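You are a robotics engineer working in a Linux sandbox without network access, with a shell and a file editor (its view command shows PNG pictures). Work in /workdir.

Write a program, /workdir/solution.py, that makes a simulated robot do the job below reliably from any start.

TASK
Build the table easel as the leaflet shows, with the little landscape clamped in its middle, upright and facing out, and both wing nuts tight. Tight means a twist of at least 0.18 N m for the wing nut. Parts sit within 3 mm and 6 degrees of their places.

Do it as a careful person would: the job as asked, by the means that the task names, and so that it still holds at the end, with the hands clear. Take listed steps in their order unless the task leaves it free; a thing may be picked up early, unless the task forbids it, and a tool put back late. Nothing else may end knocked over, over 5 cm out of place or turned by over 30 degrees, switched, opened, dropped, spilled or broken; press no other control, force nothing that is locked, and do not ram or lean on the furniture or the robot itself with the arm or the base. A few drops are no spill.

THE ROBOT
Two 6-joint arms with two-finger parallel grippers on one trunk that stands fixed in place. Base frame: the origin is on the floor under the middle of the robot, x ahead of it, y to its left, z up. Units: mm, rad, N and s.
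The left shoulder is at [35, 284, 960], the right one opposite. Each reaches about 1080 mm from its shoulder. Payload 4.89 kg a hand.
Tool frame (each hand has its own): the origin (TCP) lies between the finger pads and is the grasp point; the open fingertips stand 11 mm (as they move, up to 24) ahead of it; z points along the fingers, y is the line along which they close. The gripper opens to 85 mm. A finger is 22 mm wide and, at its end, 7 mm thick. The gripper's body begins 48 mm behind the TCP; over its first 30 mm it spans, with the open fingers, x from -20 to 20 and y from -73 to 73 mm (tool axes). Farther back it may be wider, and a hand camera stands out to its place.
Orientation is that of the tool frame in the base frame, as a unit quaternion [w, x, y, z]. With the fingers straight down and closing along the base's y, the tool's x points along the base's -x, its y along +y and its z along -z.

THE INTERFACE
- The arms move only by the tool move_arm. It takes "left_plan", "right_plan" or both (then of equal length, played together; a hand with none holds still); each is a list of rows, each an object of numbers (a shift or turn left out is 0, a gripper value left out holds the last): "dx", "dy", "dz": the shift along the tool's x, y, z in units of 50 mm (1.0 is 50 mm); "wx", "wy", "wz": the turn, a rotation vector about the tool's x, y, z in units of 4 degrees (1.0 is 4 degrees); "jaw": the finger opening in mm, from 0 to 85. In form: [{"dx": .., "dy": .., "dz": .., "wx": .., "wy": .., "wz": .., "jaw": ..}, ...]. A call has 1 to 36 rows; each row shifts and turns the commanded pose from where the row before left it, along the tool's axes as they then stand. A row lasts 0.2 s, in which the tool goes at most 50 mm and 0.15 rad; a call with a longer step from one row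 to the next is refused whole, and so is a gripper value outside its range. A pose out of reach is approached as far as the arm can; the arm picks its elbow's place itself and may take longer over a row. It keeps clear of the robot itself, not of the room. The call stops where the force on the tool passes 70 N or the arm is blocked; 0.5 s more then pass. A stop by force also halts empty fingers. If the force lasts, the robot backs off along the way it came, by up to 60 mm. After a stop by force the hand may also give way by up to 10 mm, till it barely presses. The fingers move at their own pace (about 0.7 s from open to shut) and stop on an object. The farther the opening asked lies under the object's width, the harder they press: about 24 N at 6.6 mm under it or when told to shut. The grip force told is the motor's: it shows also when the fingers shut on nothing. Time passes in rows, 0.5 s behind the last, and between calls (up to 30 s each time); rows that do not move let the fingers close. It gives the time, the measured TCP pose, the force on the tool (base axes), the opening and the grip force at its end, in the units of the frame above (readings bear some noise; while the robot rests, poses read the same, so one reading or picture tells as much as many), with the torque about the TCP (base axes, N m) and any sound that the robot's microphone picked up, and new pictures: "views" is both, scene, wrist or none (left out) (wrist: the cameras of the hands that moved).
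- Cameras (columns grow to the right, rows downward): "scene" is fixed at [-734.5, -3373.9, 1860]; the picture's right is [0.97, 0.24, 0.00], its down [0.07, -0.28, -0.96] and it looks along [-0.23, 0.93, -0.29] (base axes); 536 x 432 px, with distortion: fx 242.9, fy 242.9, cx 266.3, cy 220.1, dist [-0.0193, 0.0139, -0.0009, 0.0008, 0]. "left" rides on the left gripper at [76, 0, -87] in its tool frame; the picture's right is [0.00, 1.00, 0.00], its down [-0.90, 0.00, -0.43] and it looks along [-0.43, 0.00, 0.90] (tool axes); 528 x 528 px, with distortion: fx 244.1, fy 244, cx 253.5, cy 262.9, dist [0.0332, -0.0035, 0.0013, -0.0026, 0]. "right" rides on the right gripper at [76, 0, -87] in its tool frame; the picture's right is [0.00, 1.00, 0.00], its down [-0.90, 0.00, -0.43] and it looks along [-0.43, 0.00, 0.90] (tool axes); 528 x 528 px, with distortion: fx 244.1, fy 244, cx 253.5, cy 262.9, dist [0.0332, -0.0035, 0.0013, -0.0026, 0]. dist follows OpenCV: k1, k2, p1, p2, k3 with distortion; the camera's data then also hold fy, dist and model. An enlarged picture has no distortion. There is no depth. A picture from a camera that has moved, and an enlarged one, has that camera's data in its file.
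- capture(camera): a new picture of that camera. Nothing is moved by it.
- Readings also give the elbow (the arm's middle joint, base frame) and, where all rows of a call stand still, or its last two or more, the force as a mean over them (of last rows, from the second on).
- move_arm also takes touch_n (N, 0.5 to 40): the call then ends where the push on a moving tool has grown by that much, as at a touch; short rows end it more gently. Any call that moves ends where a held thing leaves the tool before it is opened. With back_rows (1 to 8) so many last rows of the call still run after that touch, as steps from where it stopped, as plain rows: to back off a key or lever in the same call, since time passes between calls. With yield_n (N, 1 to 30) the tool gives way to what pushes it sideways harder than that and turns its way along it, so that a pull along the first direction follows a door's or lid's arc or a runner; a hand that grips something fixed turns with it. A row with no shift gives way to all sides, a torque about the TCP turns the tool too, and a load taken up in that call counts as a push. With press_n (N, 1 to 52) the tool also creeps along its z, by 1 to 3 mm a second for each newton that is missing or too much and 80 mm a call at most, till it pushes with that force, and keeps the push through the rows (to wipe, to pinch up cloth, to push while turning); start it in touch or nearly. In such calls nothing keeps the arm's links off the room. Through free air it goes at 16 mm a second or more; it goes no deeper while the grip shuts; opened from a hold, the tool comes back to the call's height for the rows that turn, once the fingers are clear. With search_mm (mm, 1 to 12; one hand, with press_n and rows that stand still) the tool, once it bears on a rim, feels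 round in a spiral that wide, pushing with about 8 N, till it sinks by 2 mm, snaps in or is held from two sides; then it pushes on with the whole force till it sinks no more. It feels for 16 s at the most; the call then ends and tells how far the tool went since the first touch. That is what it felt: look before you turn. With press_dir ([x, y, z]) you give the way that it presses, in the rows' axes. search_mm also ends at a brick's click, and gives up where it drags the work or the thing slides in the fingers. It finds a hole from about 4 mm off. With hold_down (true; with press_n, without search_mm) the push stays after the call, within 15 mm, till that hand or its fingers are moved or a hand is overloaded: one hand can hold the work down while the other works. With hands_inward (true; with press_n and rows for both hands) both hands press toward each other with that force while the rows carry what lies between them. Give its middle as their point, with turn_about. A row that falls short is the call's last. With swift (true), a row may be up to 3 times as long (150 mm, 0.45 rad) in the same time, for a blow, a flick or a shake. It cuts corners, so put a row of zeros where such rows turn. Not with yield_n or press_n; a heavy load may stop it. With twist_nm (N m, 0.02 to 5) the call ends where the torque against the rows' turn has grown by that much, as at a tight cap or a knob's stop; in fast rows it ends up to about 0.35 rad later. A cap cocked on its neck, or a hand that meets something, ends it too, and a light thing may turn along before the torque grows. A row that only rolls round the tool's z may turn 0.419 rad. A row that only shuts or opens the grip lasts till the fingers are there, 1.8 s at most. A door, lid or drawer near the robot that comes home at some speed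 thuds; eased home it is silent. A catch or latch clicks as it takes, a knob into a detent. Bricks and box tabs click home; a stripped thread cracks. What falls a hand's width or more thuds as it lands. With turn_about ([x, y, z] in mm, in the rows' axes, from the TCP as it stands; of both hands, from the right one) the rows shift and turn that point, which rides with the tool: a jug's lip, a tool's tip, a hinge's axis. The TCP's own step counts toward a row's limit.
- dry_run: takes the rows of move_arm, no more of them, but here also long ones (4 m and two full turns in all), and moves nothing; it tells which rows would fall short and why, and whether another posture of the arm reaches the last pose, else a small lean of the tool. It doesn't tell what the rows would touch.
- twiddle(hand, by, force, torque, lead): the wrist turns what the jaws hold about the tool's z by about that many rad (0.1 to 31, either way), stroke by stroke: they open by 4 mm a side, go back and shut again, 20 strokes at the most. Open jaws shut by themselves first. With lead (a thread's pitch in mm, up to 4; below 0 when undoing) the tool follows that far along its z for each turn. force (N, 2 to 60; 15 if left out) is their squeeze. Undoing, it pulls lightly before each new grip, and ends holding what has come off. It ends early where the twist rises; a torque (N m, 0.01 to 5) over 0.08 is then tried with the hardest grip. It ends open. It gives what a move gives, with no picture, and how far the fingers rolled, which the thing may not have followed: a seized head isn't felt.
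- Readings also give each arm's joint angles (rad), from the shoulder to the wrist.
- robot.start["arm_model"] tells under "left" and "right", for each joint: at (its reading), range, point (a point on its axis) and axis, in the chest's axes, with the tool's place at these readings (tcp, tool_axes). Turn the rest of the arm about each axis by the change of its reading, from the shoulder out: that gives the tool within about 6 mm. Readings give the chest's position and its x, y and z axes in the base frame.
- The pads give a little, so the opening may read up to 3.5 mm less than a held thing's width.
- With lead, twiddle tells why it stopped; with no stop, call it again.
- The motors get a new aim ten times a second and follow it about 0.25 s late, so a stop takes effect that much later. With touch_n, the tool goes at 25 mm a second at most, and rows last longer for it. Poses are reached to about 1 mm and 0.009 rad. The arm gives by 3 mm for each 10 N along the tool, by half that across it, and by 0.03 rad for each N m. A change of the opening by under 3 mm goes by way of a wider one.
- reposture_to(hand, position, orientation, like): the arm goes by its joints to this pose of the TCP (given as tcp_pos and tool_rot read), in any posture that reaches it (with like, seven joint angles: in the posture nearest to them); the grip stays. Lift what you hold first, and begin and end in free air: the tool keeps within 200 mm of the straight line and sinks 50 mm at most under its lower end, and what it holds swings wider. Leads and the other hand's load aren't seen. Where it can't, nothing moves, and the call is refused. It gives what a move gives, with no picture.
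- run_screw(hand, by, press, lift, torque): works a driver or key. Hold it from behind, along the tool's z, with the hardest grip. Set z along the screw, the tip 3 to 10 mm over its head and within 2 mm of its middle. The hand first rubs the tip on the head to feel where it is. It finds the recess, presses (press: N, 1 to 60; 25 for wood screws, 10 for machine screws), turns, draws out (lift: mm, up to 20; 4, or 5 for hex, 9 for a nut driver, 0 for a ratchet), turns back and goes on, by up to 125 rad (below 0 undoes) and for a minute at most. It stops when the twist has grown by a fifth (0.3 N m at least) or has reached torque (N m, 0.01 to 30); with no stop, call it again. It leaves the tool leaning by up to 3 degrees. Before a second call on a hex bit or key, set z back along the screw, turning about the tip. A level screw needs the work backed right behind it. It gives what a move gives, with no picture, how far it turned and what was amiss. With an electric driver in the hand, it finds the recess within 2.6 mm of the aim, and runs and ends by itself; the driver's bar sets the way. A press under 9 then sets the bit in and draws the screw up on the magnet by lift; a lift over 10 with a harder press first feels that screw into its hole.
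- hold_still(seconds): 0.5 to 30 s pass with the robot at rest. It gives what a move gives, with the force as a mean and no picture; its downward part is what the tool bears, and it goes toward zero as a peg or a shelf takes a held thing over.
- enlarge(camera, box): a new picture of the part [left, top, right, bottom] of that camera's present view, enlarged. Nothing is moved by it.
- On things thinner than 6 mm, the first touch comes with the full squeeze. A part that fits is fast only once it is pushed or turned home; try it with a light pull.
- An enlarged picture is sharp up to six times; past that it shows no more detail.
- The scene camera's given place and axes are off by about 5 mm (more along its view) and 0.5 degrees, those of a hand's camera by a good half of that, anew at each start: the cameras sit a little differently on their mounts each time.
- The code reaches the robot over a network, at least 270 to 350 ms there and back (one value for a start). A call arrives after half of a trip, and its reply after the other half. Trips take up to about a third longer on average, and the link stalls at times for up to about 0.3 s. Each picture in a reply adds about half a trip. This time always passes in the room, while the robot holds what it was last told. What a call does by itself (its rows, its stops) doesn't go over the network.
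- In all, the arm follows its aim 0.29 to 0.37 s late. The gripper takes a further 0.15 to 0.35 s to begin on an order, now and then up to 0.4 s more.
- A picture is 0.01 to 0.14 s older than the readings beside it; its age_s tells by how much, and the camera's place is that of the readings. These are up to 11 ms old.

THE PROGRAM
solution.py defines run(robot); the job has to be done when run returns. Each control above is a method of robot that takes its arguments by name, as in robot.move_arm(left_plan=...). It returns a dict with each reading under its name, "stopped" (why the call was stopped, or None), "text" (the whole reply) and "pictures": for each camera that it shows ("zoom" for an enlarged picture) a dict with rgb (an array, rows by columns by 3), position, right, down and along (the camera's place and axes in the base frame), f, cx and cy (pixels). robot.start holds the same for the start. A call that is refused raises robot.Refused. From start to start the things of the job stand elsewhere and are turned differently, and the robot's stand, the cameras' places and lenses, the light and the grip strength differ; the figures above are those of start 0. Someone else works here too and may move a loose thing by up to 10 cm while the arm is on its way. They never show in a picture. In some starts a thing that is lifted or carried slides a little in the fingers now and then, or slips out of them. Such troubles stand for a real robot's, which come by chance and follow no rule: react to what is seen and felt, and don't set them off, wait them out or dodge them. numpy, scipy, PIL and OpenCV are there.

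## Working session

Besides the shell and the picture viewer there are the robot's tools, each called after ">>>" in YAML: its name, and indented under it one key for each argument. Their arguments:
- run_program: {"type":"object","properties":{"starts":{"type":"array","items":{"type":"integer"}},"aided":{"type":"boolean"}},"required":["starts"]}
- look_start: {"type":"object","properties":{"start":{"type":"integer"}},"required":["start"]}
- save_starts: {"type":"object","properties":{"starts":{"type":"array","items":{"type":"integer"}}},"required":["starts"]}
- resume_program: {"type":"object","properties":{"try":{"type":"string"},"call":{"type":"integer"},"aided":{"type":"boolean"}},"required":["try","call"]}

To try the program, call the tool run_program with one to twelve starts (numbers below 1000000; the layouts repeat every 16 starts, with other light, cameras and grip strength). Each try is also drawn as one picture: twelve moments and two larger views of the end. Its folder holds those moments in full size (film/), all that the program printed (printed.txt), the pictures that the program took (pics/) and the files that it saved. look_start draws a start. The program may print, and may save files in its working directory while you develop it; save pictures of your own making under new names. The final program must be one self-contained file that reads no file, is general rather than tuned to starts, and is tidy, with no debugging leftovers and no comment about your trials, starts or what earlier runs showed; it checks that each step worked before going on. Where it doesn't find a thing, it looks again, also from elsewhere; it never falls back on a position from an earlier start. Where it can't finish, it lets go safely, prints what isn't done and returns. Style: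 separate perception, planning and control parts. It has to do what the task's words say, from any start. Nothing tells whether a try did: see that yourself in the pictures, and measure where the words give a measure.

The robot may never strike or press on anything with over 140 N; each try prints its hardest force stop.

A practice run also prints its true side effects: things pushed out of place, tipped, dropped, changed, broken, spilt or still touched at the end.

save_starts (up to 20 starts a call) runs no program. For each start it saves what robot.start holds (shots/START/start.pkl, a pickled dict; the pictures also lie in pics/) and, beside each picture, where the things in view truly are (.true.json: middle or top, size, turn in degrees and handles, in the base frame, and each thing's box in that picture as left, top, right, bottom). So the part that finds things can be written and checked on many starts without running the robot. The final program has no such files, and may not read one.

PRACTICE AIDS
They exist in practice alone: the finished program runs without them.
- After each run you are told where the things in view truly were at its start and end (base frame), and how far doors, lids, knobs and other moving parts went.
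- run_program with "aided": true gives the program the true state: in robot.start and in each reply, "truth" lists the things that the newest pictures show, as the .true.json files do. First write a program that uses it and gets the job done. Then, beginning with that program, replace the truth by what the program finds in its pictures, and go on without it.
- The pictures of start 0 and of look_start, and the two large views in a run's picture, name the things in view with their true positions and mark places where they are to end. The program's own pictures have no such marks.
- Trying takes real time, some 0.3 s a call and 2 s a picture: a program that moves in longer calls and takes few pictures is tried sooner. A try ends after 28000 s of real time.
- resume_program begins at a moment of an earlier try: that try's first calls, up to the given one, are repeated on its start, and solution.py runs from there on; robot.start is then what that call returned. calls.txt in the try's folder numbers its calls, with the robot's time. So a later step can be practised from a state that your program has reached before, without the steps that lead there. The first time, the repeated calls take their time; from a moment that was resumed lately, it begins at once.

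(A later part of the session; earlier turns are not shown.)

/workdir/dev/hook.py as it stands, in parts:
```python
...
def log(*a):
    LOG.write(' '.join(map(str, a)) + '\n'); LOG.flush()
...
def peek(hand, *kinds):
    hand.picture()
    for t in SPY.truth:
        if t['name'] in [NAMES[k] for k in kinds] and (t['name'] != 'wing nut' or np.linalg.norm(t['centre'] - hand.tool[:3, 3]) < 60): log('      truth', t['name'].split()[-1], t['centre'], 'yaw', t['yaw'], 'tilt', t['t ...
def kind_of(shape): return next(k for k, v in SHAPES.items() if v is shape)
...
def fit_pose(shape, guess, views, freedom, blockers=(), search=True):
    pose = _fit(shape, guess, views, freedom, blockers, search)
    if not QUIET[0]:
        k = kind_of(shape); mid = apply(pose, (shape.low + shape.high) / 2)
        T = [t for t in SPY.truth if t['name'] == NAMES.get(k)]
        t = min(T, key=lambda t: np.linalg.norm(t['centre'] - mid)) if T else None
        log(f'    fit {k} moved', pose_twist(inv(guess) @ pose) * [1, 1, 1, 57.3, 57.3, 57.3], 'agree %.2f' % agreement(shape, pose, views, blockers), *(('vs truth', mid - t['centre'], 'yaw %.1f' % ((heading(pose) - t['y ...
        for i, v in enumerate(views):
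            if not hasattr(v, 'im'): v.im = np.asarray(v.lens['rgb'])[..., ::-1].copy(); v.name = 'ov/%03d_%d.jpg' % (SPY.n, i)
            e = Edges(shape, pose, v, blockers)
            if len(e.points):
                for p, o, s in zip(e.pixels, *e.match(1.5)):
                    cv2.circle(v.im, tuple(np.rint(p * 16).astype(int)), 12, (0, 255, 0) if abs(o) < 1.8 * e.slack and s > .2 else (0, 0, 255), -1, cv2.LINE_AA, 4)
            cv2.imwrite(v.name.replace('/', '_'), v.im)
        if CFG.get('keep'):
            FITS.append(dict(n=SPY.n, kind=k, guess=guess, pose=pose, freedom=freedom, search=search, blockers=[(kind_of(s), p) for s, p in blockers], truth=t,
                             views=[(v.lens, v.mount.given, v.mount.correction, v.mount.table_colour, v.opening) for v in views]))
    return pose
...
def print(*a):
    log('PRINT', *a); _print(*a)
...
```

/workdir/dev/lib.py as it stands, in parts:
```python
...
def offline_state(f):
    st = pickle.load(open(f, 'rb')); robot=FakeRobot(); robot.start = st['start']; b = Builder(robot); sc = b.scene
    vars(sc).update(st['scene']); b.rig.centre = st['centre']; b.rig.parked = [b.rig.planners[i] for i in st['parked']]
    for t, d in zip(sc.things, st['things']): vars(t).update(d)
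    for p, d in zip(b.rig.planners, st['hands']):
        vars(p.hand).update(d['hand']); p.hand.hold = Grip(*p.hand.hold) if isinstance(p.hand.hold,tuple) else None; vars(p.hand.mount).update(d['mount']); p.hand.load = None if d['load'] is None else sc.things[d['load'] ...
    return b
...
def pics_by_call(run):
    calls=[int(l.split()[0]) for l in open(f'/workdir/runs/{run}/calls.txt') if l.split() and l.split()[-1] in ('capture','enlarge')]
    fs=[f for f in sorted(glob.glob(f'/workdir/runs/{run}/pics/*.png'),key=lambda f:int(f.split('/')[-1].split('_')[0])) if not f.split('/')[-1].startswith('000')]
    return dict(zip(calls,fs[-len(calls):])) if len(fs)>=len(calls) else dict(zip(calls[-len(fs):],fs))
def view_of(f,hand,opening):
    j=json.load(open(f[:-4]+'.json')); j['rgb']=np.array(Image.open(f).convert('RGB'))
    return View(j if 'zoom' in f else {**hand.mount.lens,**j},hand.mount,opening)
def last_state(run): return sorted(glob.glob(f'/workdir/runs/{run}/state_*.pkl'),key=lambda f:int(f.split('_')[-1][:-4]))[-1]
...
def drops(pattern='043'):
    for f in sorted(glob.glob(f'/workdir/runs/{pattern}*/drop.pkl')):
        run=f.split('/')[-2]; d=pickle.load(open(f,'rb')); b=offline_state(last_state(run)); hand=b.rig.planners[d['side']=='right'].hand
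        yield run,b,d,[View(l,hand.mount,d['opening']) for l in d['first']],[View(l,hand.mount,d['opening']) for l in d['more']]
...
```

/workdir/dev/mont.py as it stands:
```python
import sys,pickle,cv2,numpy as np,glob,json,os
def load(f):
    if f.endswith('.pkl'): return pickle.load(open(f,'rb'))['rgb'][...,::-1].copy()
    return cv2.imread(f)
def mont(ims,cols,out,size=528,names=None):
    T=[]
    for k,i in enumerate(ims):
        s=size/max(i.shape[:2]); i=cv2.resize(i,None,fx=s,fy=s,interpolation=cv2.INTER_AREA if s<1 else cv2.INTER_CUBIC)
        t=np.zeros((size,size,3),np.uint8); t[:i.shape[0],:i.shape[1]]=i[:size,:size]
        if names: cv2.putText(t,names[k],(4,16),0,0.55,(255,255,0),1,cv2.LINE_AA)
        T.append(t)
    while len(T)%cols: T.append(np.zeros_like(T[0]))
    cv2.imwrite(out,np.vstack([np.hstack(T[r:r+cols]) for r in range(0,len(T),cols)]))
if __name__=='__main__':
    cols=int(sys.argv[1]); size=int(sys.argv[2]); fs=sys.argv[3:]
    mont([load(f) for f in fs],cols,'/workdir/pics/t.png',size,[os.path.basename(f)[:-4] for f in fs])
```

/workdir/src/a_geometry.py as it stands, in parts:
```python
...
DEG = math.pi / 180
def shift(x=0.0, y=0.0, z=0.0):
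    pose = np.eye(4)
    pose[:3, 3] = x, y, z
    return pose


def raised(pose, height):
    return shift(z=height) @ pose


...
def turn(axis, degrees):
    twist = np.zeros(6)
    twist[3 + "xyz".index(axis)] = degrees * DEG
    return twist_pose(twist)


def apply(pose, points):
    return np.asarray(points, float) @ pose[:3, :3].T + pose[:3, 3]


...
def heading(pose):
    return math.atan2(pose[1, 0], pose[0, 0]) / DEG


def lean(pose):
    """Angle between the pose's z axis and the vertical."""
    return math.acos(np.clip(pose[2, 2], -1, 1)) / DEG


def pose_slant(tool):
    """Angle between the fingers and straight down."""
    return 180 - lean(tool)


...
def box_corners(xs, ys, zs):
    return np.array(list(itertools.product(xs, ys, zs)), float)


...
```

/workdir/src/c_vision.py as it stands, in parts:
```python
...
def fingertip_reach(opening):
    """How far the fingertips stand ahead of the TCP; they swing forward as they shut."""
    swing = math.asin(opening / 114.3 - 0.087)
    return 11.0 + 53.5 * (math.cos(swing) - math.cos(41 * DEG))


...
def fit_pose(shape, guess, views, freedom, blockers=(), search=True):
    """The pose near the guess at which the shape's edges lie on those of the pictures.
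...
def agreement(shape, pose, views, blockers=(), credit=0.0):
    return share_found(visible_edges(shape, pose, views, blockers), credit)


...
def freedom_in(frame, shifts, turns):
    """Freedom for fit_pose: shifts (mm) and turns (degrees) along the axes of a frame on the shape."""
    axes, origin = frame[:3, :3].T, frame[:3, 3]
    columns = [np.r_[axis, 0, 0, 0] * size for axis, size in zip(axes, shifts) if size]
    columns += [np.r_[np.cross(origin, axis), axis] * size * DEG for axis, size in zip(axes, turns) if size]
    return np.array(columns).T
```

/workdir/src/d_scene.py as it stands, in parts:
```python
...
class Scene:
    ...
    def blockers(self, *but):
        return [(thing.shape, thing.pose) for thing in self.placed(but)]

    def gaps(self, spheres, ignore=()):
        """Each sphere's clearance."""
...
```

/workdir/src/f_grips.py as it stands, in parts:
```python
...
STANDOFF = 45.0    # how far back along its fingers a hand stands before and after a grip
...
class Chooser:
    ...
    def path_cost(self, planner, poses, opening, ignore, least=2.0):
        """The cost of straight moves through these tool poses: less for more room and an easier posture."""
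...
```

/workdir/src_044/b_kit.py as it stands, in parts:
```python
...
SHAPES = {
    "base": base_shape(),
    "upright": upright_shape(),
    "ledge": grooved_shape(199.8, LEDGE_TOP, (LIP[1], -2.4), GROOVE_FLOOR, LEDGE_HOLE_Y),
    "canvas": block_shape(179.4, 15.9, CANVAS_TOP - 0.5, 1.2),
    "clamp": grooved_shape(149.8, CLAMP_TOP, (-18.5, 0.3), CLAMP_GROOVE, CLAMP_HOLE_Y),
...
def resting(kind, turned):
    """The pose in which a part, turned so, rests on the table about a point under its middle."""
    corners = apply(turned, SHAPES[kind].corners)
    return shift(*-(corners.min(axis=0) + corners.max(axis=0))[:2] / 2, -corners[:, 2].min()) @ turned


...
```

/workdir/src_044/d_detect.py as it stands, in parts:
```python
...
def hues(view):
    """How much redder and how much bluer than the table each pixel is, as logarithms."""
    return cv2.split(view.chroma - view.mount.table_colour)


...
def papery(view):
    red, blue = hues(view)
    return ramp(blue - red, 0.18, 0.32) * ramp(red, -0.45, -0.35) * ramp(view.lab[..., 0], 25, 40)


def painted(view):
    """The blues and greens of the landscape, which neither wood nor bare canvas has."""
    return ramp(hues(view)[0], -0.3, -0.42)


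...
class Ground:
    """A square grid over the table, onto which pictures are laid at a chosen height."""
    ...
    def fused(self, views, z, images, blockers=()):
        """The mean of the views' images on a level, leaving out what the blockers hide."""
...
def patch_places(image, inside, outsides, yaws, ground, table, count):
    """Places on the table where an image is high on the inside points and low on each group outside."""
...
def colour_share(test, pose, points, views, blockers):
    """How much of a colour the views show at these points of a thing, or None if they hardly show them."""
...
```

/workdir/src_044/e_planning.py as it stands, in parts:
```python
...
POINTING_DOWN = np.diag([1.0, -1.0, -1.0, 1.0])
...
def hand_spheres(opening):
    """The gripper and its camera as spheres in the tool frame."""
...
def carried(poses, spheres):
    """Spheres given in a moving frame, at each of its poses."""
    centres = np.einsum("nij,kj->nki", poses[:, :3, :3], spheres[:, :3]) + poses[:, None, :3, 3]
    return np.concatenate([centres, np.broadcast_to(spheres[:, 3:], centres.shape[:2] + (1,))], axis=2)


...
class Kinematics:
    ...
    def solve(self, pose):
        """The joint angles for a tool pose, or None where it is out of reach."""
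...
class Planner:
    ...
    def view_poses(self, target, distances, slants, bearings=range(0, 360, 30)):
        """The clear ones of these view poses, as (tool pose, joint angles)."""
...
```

```bash
cd /workdir/dev; export OMP_NUM_THREADS=1; cat > s2.py <<'EOF'
from lib import *
def canvassy(view): return np.maximum(papery(view), painted(view))
def sheet_places(views, ground, table, count, blockers):
    image = ground.fused(views, table + 28, map(canvassy, views), blockers)
    inside = box_corners(np.linspace(-80, 80, 9), np.linspace(-55, 55, 6), (0,))
    outside = np.vstack([box_corners((-100, 100), np.linspace(-55, 55, 6), (0,)), box_corners(np.linspace(-80, 80, 9), (-75, 75), (0,))])
    return patch_places(image, inside, [outside], range(0, 180, 5), ground, table, count)
LY=resting('canvas',turn('x',90)); ims=[]; out={}
for run,b,d,V,W in drops():
    t=d['truth']
    if t['tilt']<45: continue
    sc=b.scene; th=sc.canvas; t0=time.time()
    for views in (V,W):
        res=[]
        for p in sheet_places(views,Ground(np.r_[d['near'][:2],0],340,4.0),sc.table,2,sc.blockers(th)):
            g=raised(p@LY,12); bl=[x for x in sc.blockers(th) if x[0] in (SHAPES['upright'],SHAPES['ledge'],SHAPES['leaflet'])]
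            for loose in (1.0,0.5,0.25):
                g=fit_pose(th.shape,g,views,freedom_in(shift(z=65),loose*np.array((6,9,6)),loose*np.array((11,3,8))),bl)
            res.append((agreement(th.shape,g,views,bl),g,p))
        l,g,p=max(res,key=first); c=apply(g,th.shape.corners)
        print(run,'%.2f'%l,[round(r[0],2) for r in res],(p[:3,3]-t['centre'])[:2],c.mean(0)-t['centre'],'yaw %.1f'%((heading(g)-t['yaw']+90)%180-90),'tilt %.0f/%d'%(lean(g),t['tilt']),np.array([c[:,2].min(),c[:,2].max()])-t['foot_top_z'])
    out[run]=g
pickle.dump(out,open('/tmp/poses.pkl','wb'))
EOF
python3 s2.py | sed 's/np.float64//g'; grep -h RESULT ../runs/041_*/log.txt | sed 's/.*centre/centre/' | cut -c1-150
```

```text
043_start131 0.94 [(0.94), (0.33)] [ 2.72 -3.67] [ 0.73 -1.42  0.22] yaw 0.5 tilt 83/97 [-0.43  0.87]
043_start131 0.85 [(0.85), (0.26)] [ 2.72 -3.67] [ 0.25 -0.58 -0.25] yaw 0.4 tilt 83/97 [-0.02 -0.48]
043_start136 0.98 [(0.98), (0.38)] [-1.29  0.72] [-0.   -0.75  0.68] yaw 0.2 tilt 107/106 [-1.06  2.42]
043_start136 0.98 [(0.98), (0.32)] [-1.29  0.72] [-0.05 -0.45 -0.58] yaw 0.1 tilt 106/106 [-0.54 -0.63]
043_start137 0.98 [(0.98), (0.15)] [ 0.52 -0.02] [-0.32  0.37  0.92] yaw 0.4 tilt 91/90 [-1.02  2.85]
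043_start137 0.87 [(0.87), (0.19)] [-3.48  3.98] [-0.03  0.85  0.23] yaw 0.4 tilt 90/90 [-0.38  0.84]
043_start138 0.88 [(0.88), (0.13)] [ 0.2  -2.25] [-0.12 -0.12 -0.82] yaw -0.1 tilt 89/89 [-0.25 -1.39]
043_start138 0.95 [(0.95), (0.18)] [4.2  5.75] [-0.26  0.29 -0.97] yaw -0.2 tilt 89/89 [-0.57 -1.37]
043_start139 0.95 [(0.95), (0.25)] [ 1.19 -2.27] [-0.23 -0.82  0.31] yaw -0.0 tilt 83/98 [ 0.28 -0.67]
043_start139 0.95 [(0.95), (0.34)] [ 1.19 -6.27] [-0.08 -1.19  0.38] yaw -0.1 tilt 82/98 [-0.65  0.41]
043_start142 0.80 [(0.8), (0.26)] [-0.89 -2.73] [-0.69 -1.21  0.  ] yaw -0.0 tilt 102/102 [ 0.54 -0.53]
043_start142 0.80 [(0.8), (0.56)] [ 7.11 -2.73] [-0.73 -0.47 -0.96] yaw 0.2 tilt 102/102 [-1.49 -0.44]
centre': [796.0, -148.0, 809.0], 'size': [180.0, 16.0, 130.0], 'yaw': -55.0, 'tilt': 0, 'foot_top_z': [744.0, 874.0]}}
centre': [828.0, -198.0, 752.0], 'size': [180.0, 16.0, 130.0], 'yaw': 19.0, 'tilt': 90, 'foot_top_z': [744.0, 760.0]}}
centre': [582.0, -63.0, 740.0], 'size': [180.0, 16.0, 130.0], 'yaw': -70.0, 'tilt': 90, 'foot_top_z': [720.0, 761.0]}}
centre': [912.0, -16.0, 754.0], 'size': [180.0, 16.0, 130.0], 'yaw': -52.0, 'tilt': 95, 'foot_top_z': [736.0, 773.0]}}
centre': [521.0, -563.0, 769.0], 'size': [180.0, 16.0, 130.0], 'yaw': -101.0, 'tilt': 48, 'foot_top_z': [719.0, 818.0]}}
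centre': [887.0, 65.0, 796.0], 'size': [180.0, 16.0, 130.0], 'yaw': -43.0, 'tilt': 7, 'foot_top_z': [720.0, 872.0]}}
centre': [716.0, -155.0, 785.0], 'size': [180.0, 16.0, 130.0], 'yaw': -33.0, 'tilt': 0, 'foot_top_z': [720.0, 850.0]}}
centre': [574.0, -651.0, 743.0], 'size': [180.0, 16.0, 130.0], 'yaw': -87.0, 'tilt': 104, 'foot_top_z': [720.0, 767.0]}}
centre': [604.0, -623.0, 742.0], 'size': [180.0, 16.0, 130.0], 'yaw': -93.0, 'tilt': 103, 'foot_top_z': [720.0, 764.0]}}
centre': [870.0, -52.0, 747.0], 'size': [180.0, 16.0, 130.0], 'yaw': -28.0, 'tilt': 103, 'foot_top_z': [720.0, 774.0]}}
```

```bash
cd /workdir/dev; export OMP_NUM_THREADS=1; cat > s3.py <<'EOF'
from lib import *
import re
out=pickle.load(open('/tmp/poses.pkl','rb')); S=SHAPES['canvas']; pts=box_corners(np.linspace(-90,90,37),(-8,8),np.linspace(0,130,27))
for f in sorted(glob.glob('/workdir/runs/04[13]_*/log.txt')):
    run=f.split('/')[-2]; L=[l for l in open(f) if l.startswith('RESULT')]
    if not L or run in out: continue
    t=eval(L[0][7:])['truth']
    if t['tilt']==0: continue
    b=offline_state(last_state(run)); sc=b.scene; best=[]
    for pitch,roll in itertools.product(np.arange(-15,15.1,.5),np.r_[np.arange(-3,3.1,.5)+t['tilt'],np.arange(-3,3.1,.5)-t['tilt'],0]):
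        p=shift(*t['centre'])@turn('z',t['yaw'])@turn('y',pitch)@turn('x',roll)@shift(z=-65); c=apply(p,S.corners)
        e=abs(lean(p)-t['tilt'])+abs(c[:,2].min()-t['foot_top_z'][0])+abs(c[:,2].max()-t['foot_top_z'][1])
        if e<3.5: best.append((e+abs(sc.gaps(np.c_[apply(p,pts),0*pts[:,0]],[sc.canvas,'table']).min()),p))
    e,out[run]=min(best,key=first); print(run,round(e,1),end='; ')
pickle.dump(out,open('/workdir/data/fallen.pkl','wb'))
EOF
python3 s3.py; echo; cat > s4.py <<'EOF'
from lib import *
out=pickle.load(open('/workdir/data/fallen.pkl','rb'))
def scoops():
    R=[]
    for side,k in itertools.product((0,180),range(4)):
        L,Wd=(130,180) if k%2==0 else (180,130)
        edge=shift(z=65)@turn('y',90*k)@turn('z',side)@shift(0,-8,L/2)
        for (off,sw),a,flip,depth in itertools.product([(o*(Wd/2-14),0) for o in (-1,-.5,0,.5,1)]+[(Wd/2,45)],(0,15,30,42),(0,180),(20,12)):
            w=(16+depth*math.sin(a*DEG))/math.cos(a*DEG)
            pose=edge@shift(off)@turn('y',sw)@turn('x',-a)@shift(0,w/2,fingertip_reach(w)-depth-(6 if sw else 0))@turn('z',flip)@POINTING_DOWN
            R.append((pose,round(w+7),(k,round(off),sw,a,flip,depth)))
    return R
G=scoops()
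for run,p in sorted(out.items()):
    b=offline_state(last_state(run)); sc=b.scene; th=sc.canvas; th.pose=p; ok=[]; why=collections.Counter()
    for (g,op,tag),pl in itertools.product(G,b.rig.planners):
        tool=p@g
        if pose_slant(tool)>80: continue
        sp=carried(np.array([tool,tool@shift(z=-20),tool@shift(z=-45)]),hand_spheres(op))
        if (sp[...,2]-sp[...,3]).min()<sc.table-.5: continue
        if sc.gaps(sp,[th,'table']).min()<2: why['things']+=1; continue
        if pl.arm.solve(tool) is None: why['reach']+=1; continue
        c=b.chooser.path_cost(pl,[tool@shift(z=-STANDOFF),tool],op,[th])
        if c<1e9: ok.append((round(float(c+tag[3]/10),1),pl.hand.side[0],round(pose_slant(tool)),tag))
        else: why['path']+=1
    print(run,'tilt %.0f'%lean(p),len(ok),dict(why),sorted(ok)[:2])
EOF
python3 s4.py
```

```text
041_start118 0.2; 041_start119 1.5; 041_start122 2.2; 041_start123 7.7; 041_start124 1.2; 041_start126 1.1; 041_start127 0.6; 041_start129 0.4; 043_start135 1.8; 
041_start118 tilt 90 18 {'things': 356, 'reach': 4, 'path': 6} [(4.4, 'r', 60, (0, -38, 0, 30, 180, 12)), (5.0, 'r', 48, (0, -38, 0, 42, 180, 12))]
041_start119 tilt 90 66 {'reach': 12, 'path': 8, 'things': 114} [(3.0, 'l', 52, (3, 51, 0, 30, 0, 12)), (3.0, 'l', 52, (3, 51, 0, 30, 0, 20))]
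041_start122 tilt 95 14 {'things': 352, 'path': 10, 'reach': 12} [(4.7, 'r', 43, (2, 38, 0, 42, 0, 12)), (4.7, 'r', 43, (2, 38, 0, 42, 180, 12))]
041_start123 tilt 48 67 {'things': 298, 'reach': 157, 'path': 16} [(0.3, 'r', 62, (0, 90, 45, 0, 180, 12)), (0.3, 'r', 62, (1, 65, 45, 0, 0, 12))]
041_start124 tilt 8 122 {'reach': 128, 'things': 168, 'path': 30} [(0.0, 'l', 8, (0, -76, 0, 0, 0, 12)), (0.0, 'l', 8, (0, -76, 0, 0, 0, 20))]
041_start126 tilt 104 3 {'things': 232, 'reach': 4, 'path': 1} [(4.2, 'r', 34, (2, 0, 0, 42, 0, 12)), (4.9, 'r', 34, (2, 0, 0, 42, 0, 20))]
041_start127 tilt 103 6 {'things': 198, 'reach': 18, 'path': 2} [(5.0, 'r', 35, (2, 76, 0, 42, 180, 12)), (5.2, 'r', 35, (2, 76, 0, 42, 0, 12))]
041_start129 tilt 103 22 {'things': 220, 'reach': 15, 'path': 7} [(2.5, 'r', 62, (2, -76, 0, 15, 0, 12)), (2.5, 'r', 62, (2, -76, 0, 15, 180, 12))]
043_start131 tilt 83 0 {'things': 48} []
043_start135 tilt 5 156 {'things': 106, 'reach': 164, 'path': 22} [(0.0, 'r', 5, (0, -76, 0, 0, 0, 12)), (0.0, 'r', 5, (0, -76, 0, 0, 0, 20))]
043_start136 tilt 106 23 {'things': 282, 'reach': 23} [(4.1, 'r', 44, (2, -38, 0, 30, 0, 12)), (4.2, 'r', 50, (3, 0, 0, 42, 0, 12))]
043_start137 tilt 90 0 {} []
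043_start138 tilt 89 2 {'things': 358, 'path': 3, 'reach': 5} [(8.0, 'r', 47, (3, 65, 45, 42, 0, 12)), (8.0, 'r', 47, (3, 65, 45, 42, 180, 12))]
043_start139 tilt 82 0 {'things': 52} []
043_start142 tilt 102 2 {'reach': 7, 'things': 222, 'path': 1} [(6.5, 'r', 36, (2, -38, 0, 42, 0, 20)), (7.8, 'r', 36, (2, -38, 0, 42, 0, 12))]
```

```bash
cd /workdir/dev; export OMP_NUM_THREADS=1; cat > s5.py <<'EOF'
from lib import *
import re
for f in sorted(glob.glob('/workdir/runs/045_*/log.txt')):
    run=f.split('/')[-2]; L=open(f).read(); i=L.rfind('> check_facing'); m=re.search(r"#(\d+) t\d+ move_arm \{'(\w+)_plan",L[i:]); n,side=int(m[1]),m[2]
    fs=sorted(glob.glob(f'/workdir/runs/{run}/state_*.pkl'),key=lambda f:int(f.split('_')[-1][:-4])); b=offline_state(fs[4]); sc=b.scene; pl=b.rig.planners[side=='right']
    P=pics_by_call(run); v=view_of(P[min(k for k in P if k>n)],pl.hand,32); th=sc.canvas; bl=sc.blockers()
    front=len(pl.view_poses(th.middle,(300,380,460),(35,50),heading(th.pose)+np.array([-125,-90,-55])))
    r=[colour_share(lambda v:hues(v)[1],th.pose,box_corners(range(-70,71,20),(-8.2,),(z-8,z+8)),[v],bl) for z in range(20,125,14)]
    print(run,front,np.array([np.nan if x is None else x for x in r]))
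EOF
python3 s5.py
```

```text
Traceback (most recent call last):
  File "/workdir/dev/s5.py", line 4, in <module>
    run=f.split('/')[-2]; L=open(f).read(); i=L.rfind('> check_facing'); m=re.search(r"#(\d+) t\d+ move_arm \{'(\w+)_plan",L[i:]); n,side=int(m[1]),m[2]
                                                                                                                                              ~^^^
TypeError: 'NoneType' object is not subscriptable
```

```bash
cd /workdir && ls && wc -l src/*.py && cat mk.sh && cat src/b_kit.py
```

```text
__pycache__
data
dev
lg.sh
mk.sh
pics
runs
shots
solution.py
solution_035.py
solution_044.py
src
src_033
src_034
src_040
src_044
start0
truth_tab.py
   184 src/a_geometry.py
   213 src/b_kit.py
   262 src/c_vision.py
   207 src/d_detect.py
   282 src/d_scene.py
   294 src/e_planning.py
   308 src/f_grips.py
   190 src/g_control.py
   299 src/h_looking.py
    96 src/i_nuts.py
   272 src/j_job.py
  2607 total
#!/bin/bash
# usage: mk.sh '{cfg json}'  -> dev build;  mk.sh final
cd /workdir
if [ "$1" = final ]; then cat src/*.py > solution.py; else echo "${1:-{\}}" > dev/cfg.json; cat src/*.py dev/hook.py > solution.py; fi
python3 -m pyflakes solution.py 2>/dev/null | head; python3 -m py_compile solution.py


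# ======================================================================================
# The kit. Each part's frame has x along its length, y to the easel's back, z up and its
# origin under its middle. Seats are the parts' places in the frame of the base.
# ======================================================================================

POST_X = 55.0            # mortises, holes and studs lie this far from the middle
BASE_TOP = 42.0
MORTISE_FLOOR = 6.0
SHOULDER = 245.0         # heights along an upright, from its foot
STUD_TIP = 267.0
PIN_TOP = 55.5
LEDGE_HOLE_Y, LEDGE_TOP, GROOVE_FLOOR = 8.5, 30.0, 16.0
LIP = (-26.4, -19.8)
CLAMP_HOLE_Y, CLAMP_GROOVE, CLAMP_TOP = 10.5, 7.0, 24.0
CANVAS_Y, CANVAS_TOP, CANVAS_LENGTH, CANVAS_DEPTH = -19.6, 130.0, 180.0, 16.0
HOLDER_FLOOR, HOLDER_TOP = 6.0, 20.0
RAIL_TOP = 14.0
HUB = 15.0
WINGSPAN = 39.0
THREAD_PITCH = 1.0


def rectangle(x, y, z, length, width):
    return np.array([[x + i * length / 2, y + j * width / 2, z] for i, j in ((-1, -1), (1, -1), (1, 1), (-1, 1))])


def section(profile, x):
    return np.array([[x, y, z] for y, z in profile], float)


def block_shape(length, width, height, across=3.0):
    """A block whose edges across its width have a spacing of their own."""
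    shape = Shape()
    low, high = rectangle(0, 0, 0.3, length, width), rectangle(0, 0, height, length, width)
    for k in range(4):
        shape.line(low[k], high[k])
        for face in low, high:
            shape.line(face[k - 1], face[k], spacing=None if k % 2 else across)
    shape.solid(np.vstack([low, high]))
    return shape


def base_shape():
    shape = Shape()
    profile = [(-89.8, 1.0), (-89.8, 16.2), (-35.6, 41.6), (35.6, 41.6), (89.8, 16.2), (89.8, 1.0)]
    for side in (-1, 1):
        inner, outer = section(profile, side * 78.3), section(profile, side * 103.9)
        shape.solid(np.vstack([inner, outer]))
        shape.loop(inner)
        shape.loop(outer)
        for corner in (0, 1, 4, 5):
            shape.line(inner[corner], outer[corner])
        shape.loop(rectangle(side * POST_X, 0, BASE_TOP, 20.6, 14.5), spacing=1.5)
        for z in (1.0, BASE_TOP):
            shape.line((-78, side * 20, z), (78, side * 20, z))
    shape.solid(box_corners((-78.3, 78.3), (-20, 20), (1.0, BASE_TOP)))
    return shape


def upright_shape():
    shape = Shape(4.0)
    foot, neck = rectangle(0, 0, 0, 20, 13.9), rectangle(0, 0, SHOULDER - 8.2, 20, 13.9)
    top = rectangle(0, 0, SHOULDER - 0.2, 14.5, 8.7)
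    shape.loop(foot, spacing=1.2)
    shape.loop(top, spacing=1.2)
    for low, middle, high in zip(foot, neck, top):
        shape.line(low, middle)
        shape.line(middle, high, spacing=1.2)
    shape.solid(np.vstack([foot, neck, top]))
    shape.rod((0, 0, SHOULDER + 1), (0, 0, STUD_TIP - 1.5), 2.85, 14)
    shape.loop(circle((0, 0, STUD_TIP - 0.3), 2.4, 12))
    shape.solid(np.vstack([circle((0, 0, z), 2.7, 8) for z in (SHOULDER, STUD_TIP - 0.5)]))
    for side in (-1, 1):
        shape.rod((side * 10.5, 0, PIN_TOP - 3), (side * 15, 0, PIN_TOP - 3), 2.95, 5)
    return shape


def grooved_shape(length, height, groove, floor, hole_y):
    """A bar with two holes and a groove, which opens upward if its floor is the higher half's."""
    shape = Shape()
    rim, back = (height, 0.5) if floor > height / 2 else (0.5, height)
    front, rear = groove
    profile = [(-26.4, back), (-26.4, rim), (front, rim), (front, floor),
               (rear, floor), (rear, rim), (26.4, rim), (26.4, back)]
    ends = (-length / 2, length / 2)
    shape.tube(section(profile, ends[0]), section(profile, ends[1]))
    for ys, z in (((-26.4, front), rim), ((-26.4, 26.4), floor), ((rear, 26.4), rim)):
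        shape.solid(box_corners(ends, ys, (back, z)))
    for side, z in itertools.product((-1, 1), (0.5, height)):
        shape.loop(rectangle(side * POST_X, hole_y, z, 21.4, 15.0), spacing=1.5)
    return shape


def rail_shape():
    shape = block_shape(149.7, 23.8, RAIL_TOP)
    for side, z in itertools.product((-1, 1), (0.3, RAIL_TOP)):
        shape.loop(circle((side * POST_X, 0, z), 4.2))
    return shape


def stud_shape():
    """What shows of an upright above the rail, about the point where it comes out."""
    shape, tip = Shape(), STUD_TIP - SHOULDER - RAIL_TOP
    shape.rod((0, 0, 0.5), (0, 0, tip - 1.5), 2.9, 10)
    shape.loop(circle((0, 0, tip), 1.95, 24))
    shape.loop(circle((0, 0, tip - 1.0), 2.9, 24), 0.6)
    shape.solid(np.vstack([circle((0, 0, z), 1.9, 8) for z in (0.0, tip - 0.5)]))
    return shape


def nut_shape():
    shape = Shape(1.5)
    shape.solid(np.vstack([circle((0, 0, z), 7.45) for z in (0.5, 10.8)]))
    shape.rod((0, 0, 1), (0, 0, 10), 7.45, 5)
    for z, radius, count in ((0.7, 7.45, 20), (10.8, 7.2, 20), (10.8, 3.45, 12)):
        shape.loop(circle((0, 0, z), radius, count))
    wing = [(7.2, 4.2), (12.0, 5.7), (19.4, 13.0), (17.6, 18.9), (12.1, 18.9), (4.9, 10.8)]
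    for side in (-1, 1):
        faces = [np.array([[side * x, y, z] for x, z in wing]) for y in (-1.6, 1.6)]
        shape.solid(np.vstack(faces))
        for face, k in itertools.product(faces, range(5)):
            shape.line(face[k], face[k + 1])
        for k in (2, 3, 4):
            shape.line(faces[0][k], faces[1][k])
    return shape


def holder_shape():
    shape = Shape()
    for side in (-1, 1):
        low, high = (rectangle(0, side * 17.5, z, 90, 17) for z in (0.5, HOLDER_TOP))
        shape.tube(low, high)
        shape.solid(np.vstack([low, high]))
    return shape


def leaflet_shape():
    shape = Shape(8.0)
    profile = [(-96, 0), (0, 265), (96, 0)]
    left, right = section(profile, -210), section(profile, 210)
    shape.solid(np.vstack([left, right]))
    shape.loop([left[0], right[0], right[1], left[1]])
    return shape


SHAPES = {
    "base": base_shape(),
    "upright": upright_shape(),
    "ledge": grooved_shape(199.8, LEDGE_TOP, (LIP[1], -2.4), GROOVE_FLOOR, LEDGE_HOLE_Y),
    "canvas": block_shape(179.4, 15.9, CANVAS_TOP - 0.5, 1.2),
    "clamp": grooved_shape(149.8, CLAMP_TOP, (-18.5, 0.3), CLAMP_GROOVE, CLAMP_HOLE_Y),
    "rail": rail_shape(),
    "stud": stud_shape(),
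    "nut": nut_shape(),
    "holder": holder_shape(),
    "leaflet": leaflet_shape(),
}

LEDGE_Z = MORTISE_FLOOR + PIN_TOP
CANVAS_Z = LEDGE_Z + GROOVE_FLOOR
RAIL_Z = MORTISE_FLOOR + SHOULDER
STUD_Z = MORTISE_FLOOR + STUD_TIP
SEATS = {
    "upright": [shift(side * POST_X, 0, MORTISE_FLOOR) for side in (-1, 1)],
    "ledge": [shift(0, -LEDGE_HOLE_Y, LEDGE_Z)],
    "canvas": [shift(0, CANVAS_Y, CANVAS_Z)],
    "clamp": [shift(0, -CLAMP_HOLE_Y, CANVAS_Z + CANVAS_TOP - CLAMP_GROOVE)],
    "rail": [shift(0, 0, RAIL_Z)],
    "nut": [shift(side * POST_X, 0, RAIL_Z + RAIL_TOP) for side in (-1, 1)],
}


def resting(kind, turned):
    """The pose in which a part, turned so, rests on the table about a point under its middle."""
    corners = apply(turned, SHAPES[kind].corners)
    return shift(*-(corners.min(axis=0) + corners.max(axis=0))[:2] / 2, -corners[:, 2].min()) @ turned


def bar_rests(kind, rolls):
    """A bar rolled over by these angles, and standing on either end."""
    return [resting(kind, turned) for turned in [turn("x", roll) for roll in rolls] + [turn("y", 90), turn("y", -90)]]


# How each thing may rest on the table: as it should, and toppled.
RESTS = {kind: [np.eye(4)] for kind in SHAPES}
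RESTS["upright"] = [shift(0, SHOULDER / 2, 7) @ turn("x", 90)]
RESTS["canvas"] += [shift(z=HOLDER_FLOOR), shift(z=HOLDER_TOP)]
TOPPLED = collections.defaultdict(list, {
    "ledge": bar_rests("ledge", (180, 90, -90)),
    "clamp": bar_rests("clamp", (180, 90, -90)),
    "rail": bar_rests("rail", (90,)),
    "nut": [resting("nut", turn("x", tilt) @ turn("z", roll)) for tilt, roll in ((90, 16.5), (90, -16.5), (126, 0))],
})
ONE_SIDED = ("upright", "ledge", "canvas", "clamp")


def nearest_rest(kind, pose):
    return max(RESTS[kind] + TOPPLED[kind], key=lambda rest: rest[2, :3] @ pose[2, :3])


def is_propped(kind, pose):
    """Whether a part in this pose has one end clearly off the table."""
    tilt = lean(pose @ inv(nearest_rest(kind, pose)))
    return tilt * DEG * np.ptp(SHAPES[kind].corners, axis=0).max() > 7.0


def settled(kind, pose, table=0.0):
    """The pose in which a part comes to rest on the table when it is let go in this one."""
    rest = nearest_rest(kind, pose)
    frame = pose @ inv(rest)
    return shift(*frame[:2, 3], table) @ turn("z", heading(frame)) @ rest
```

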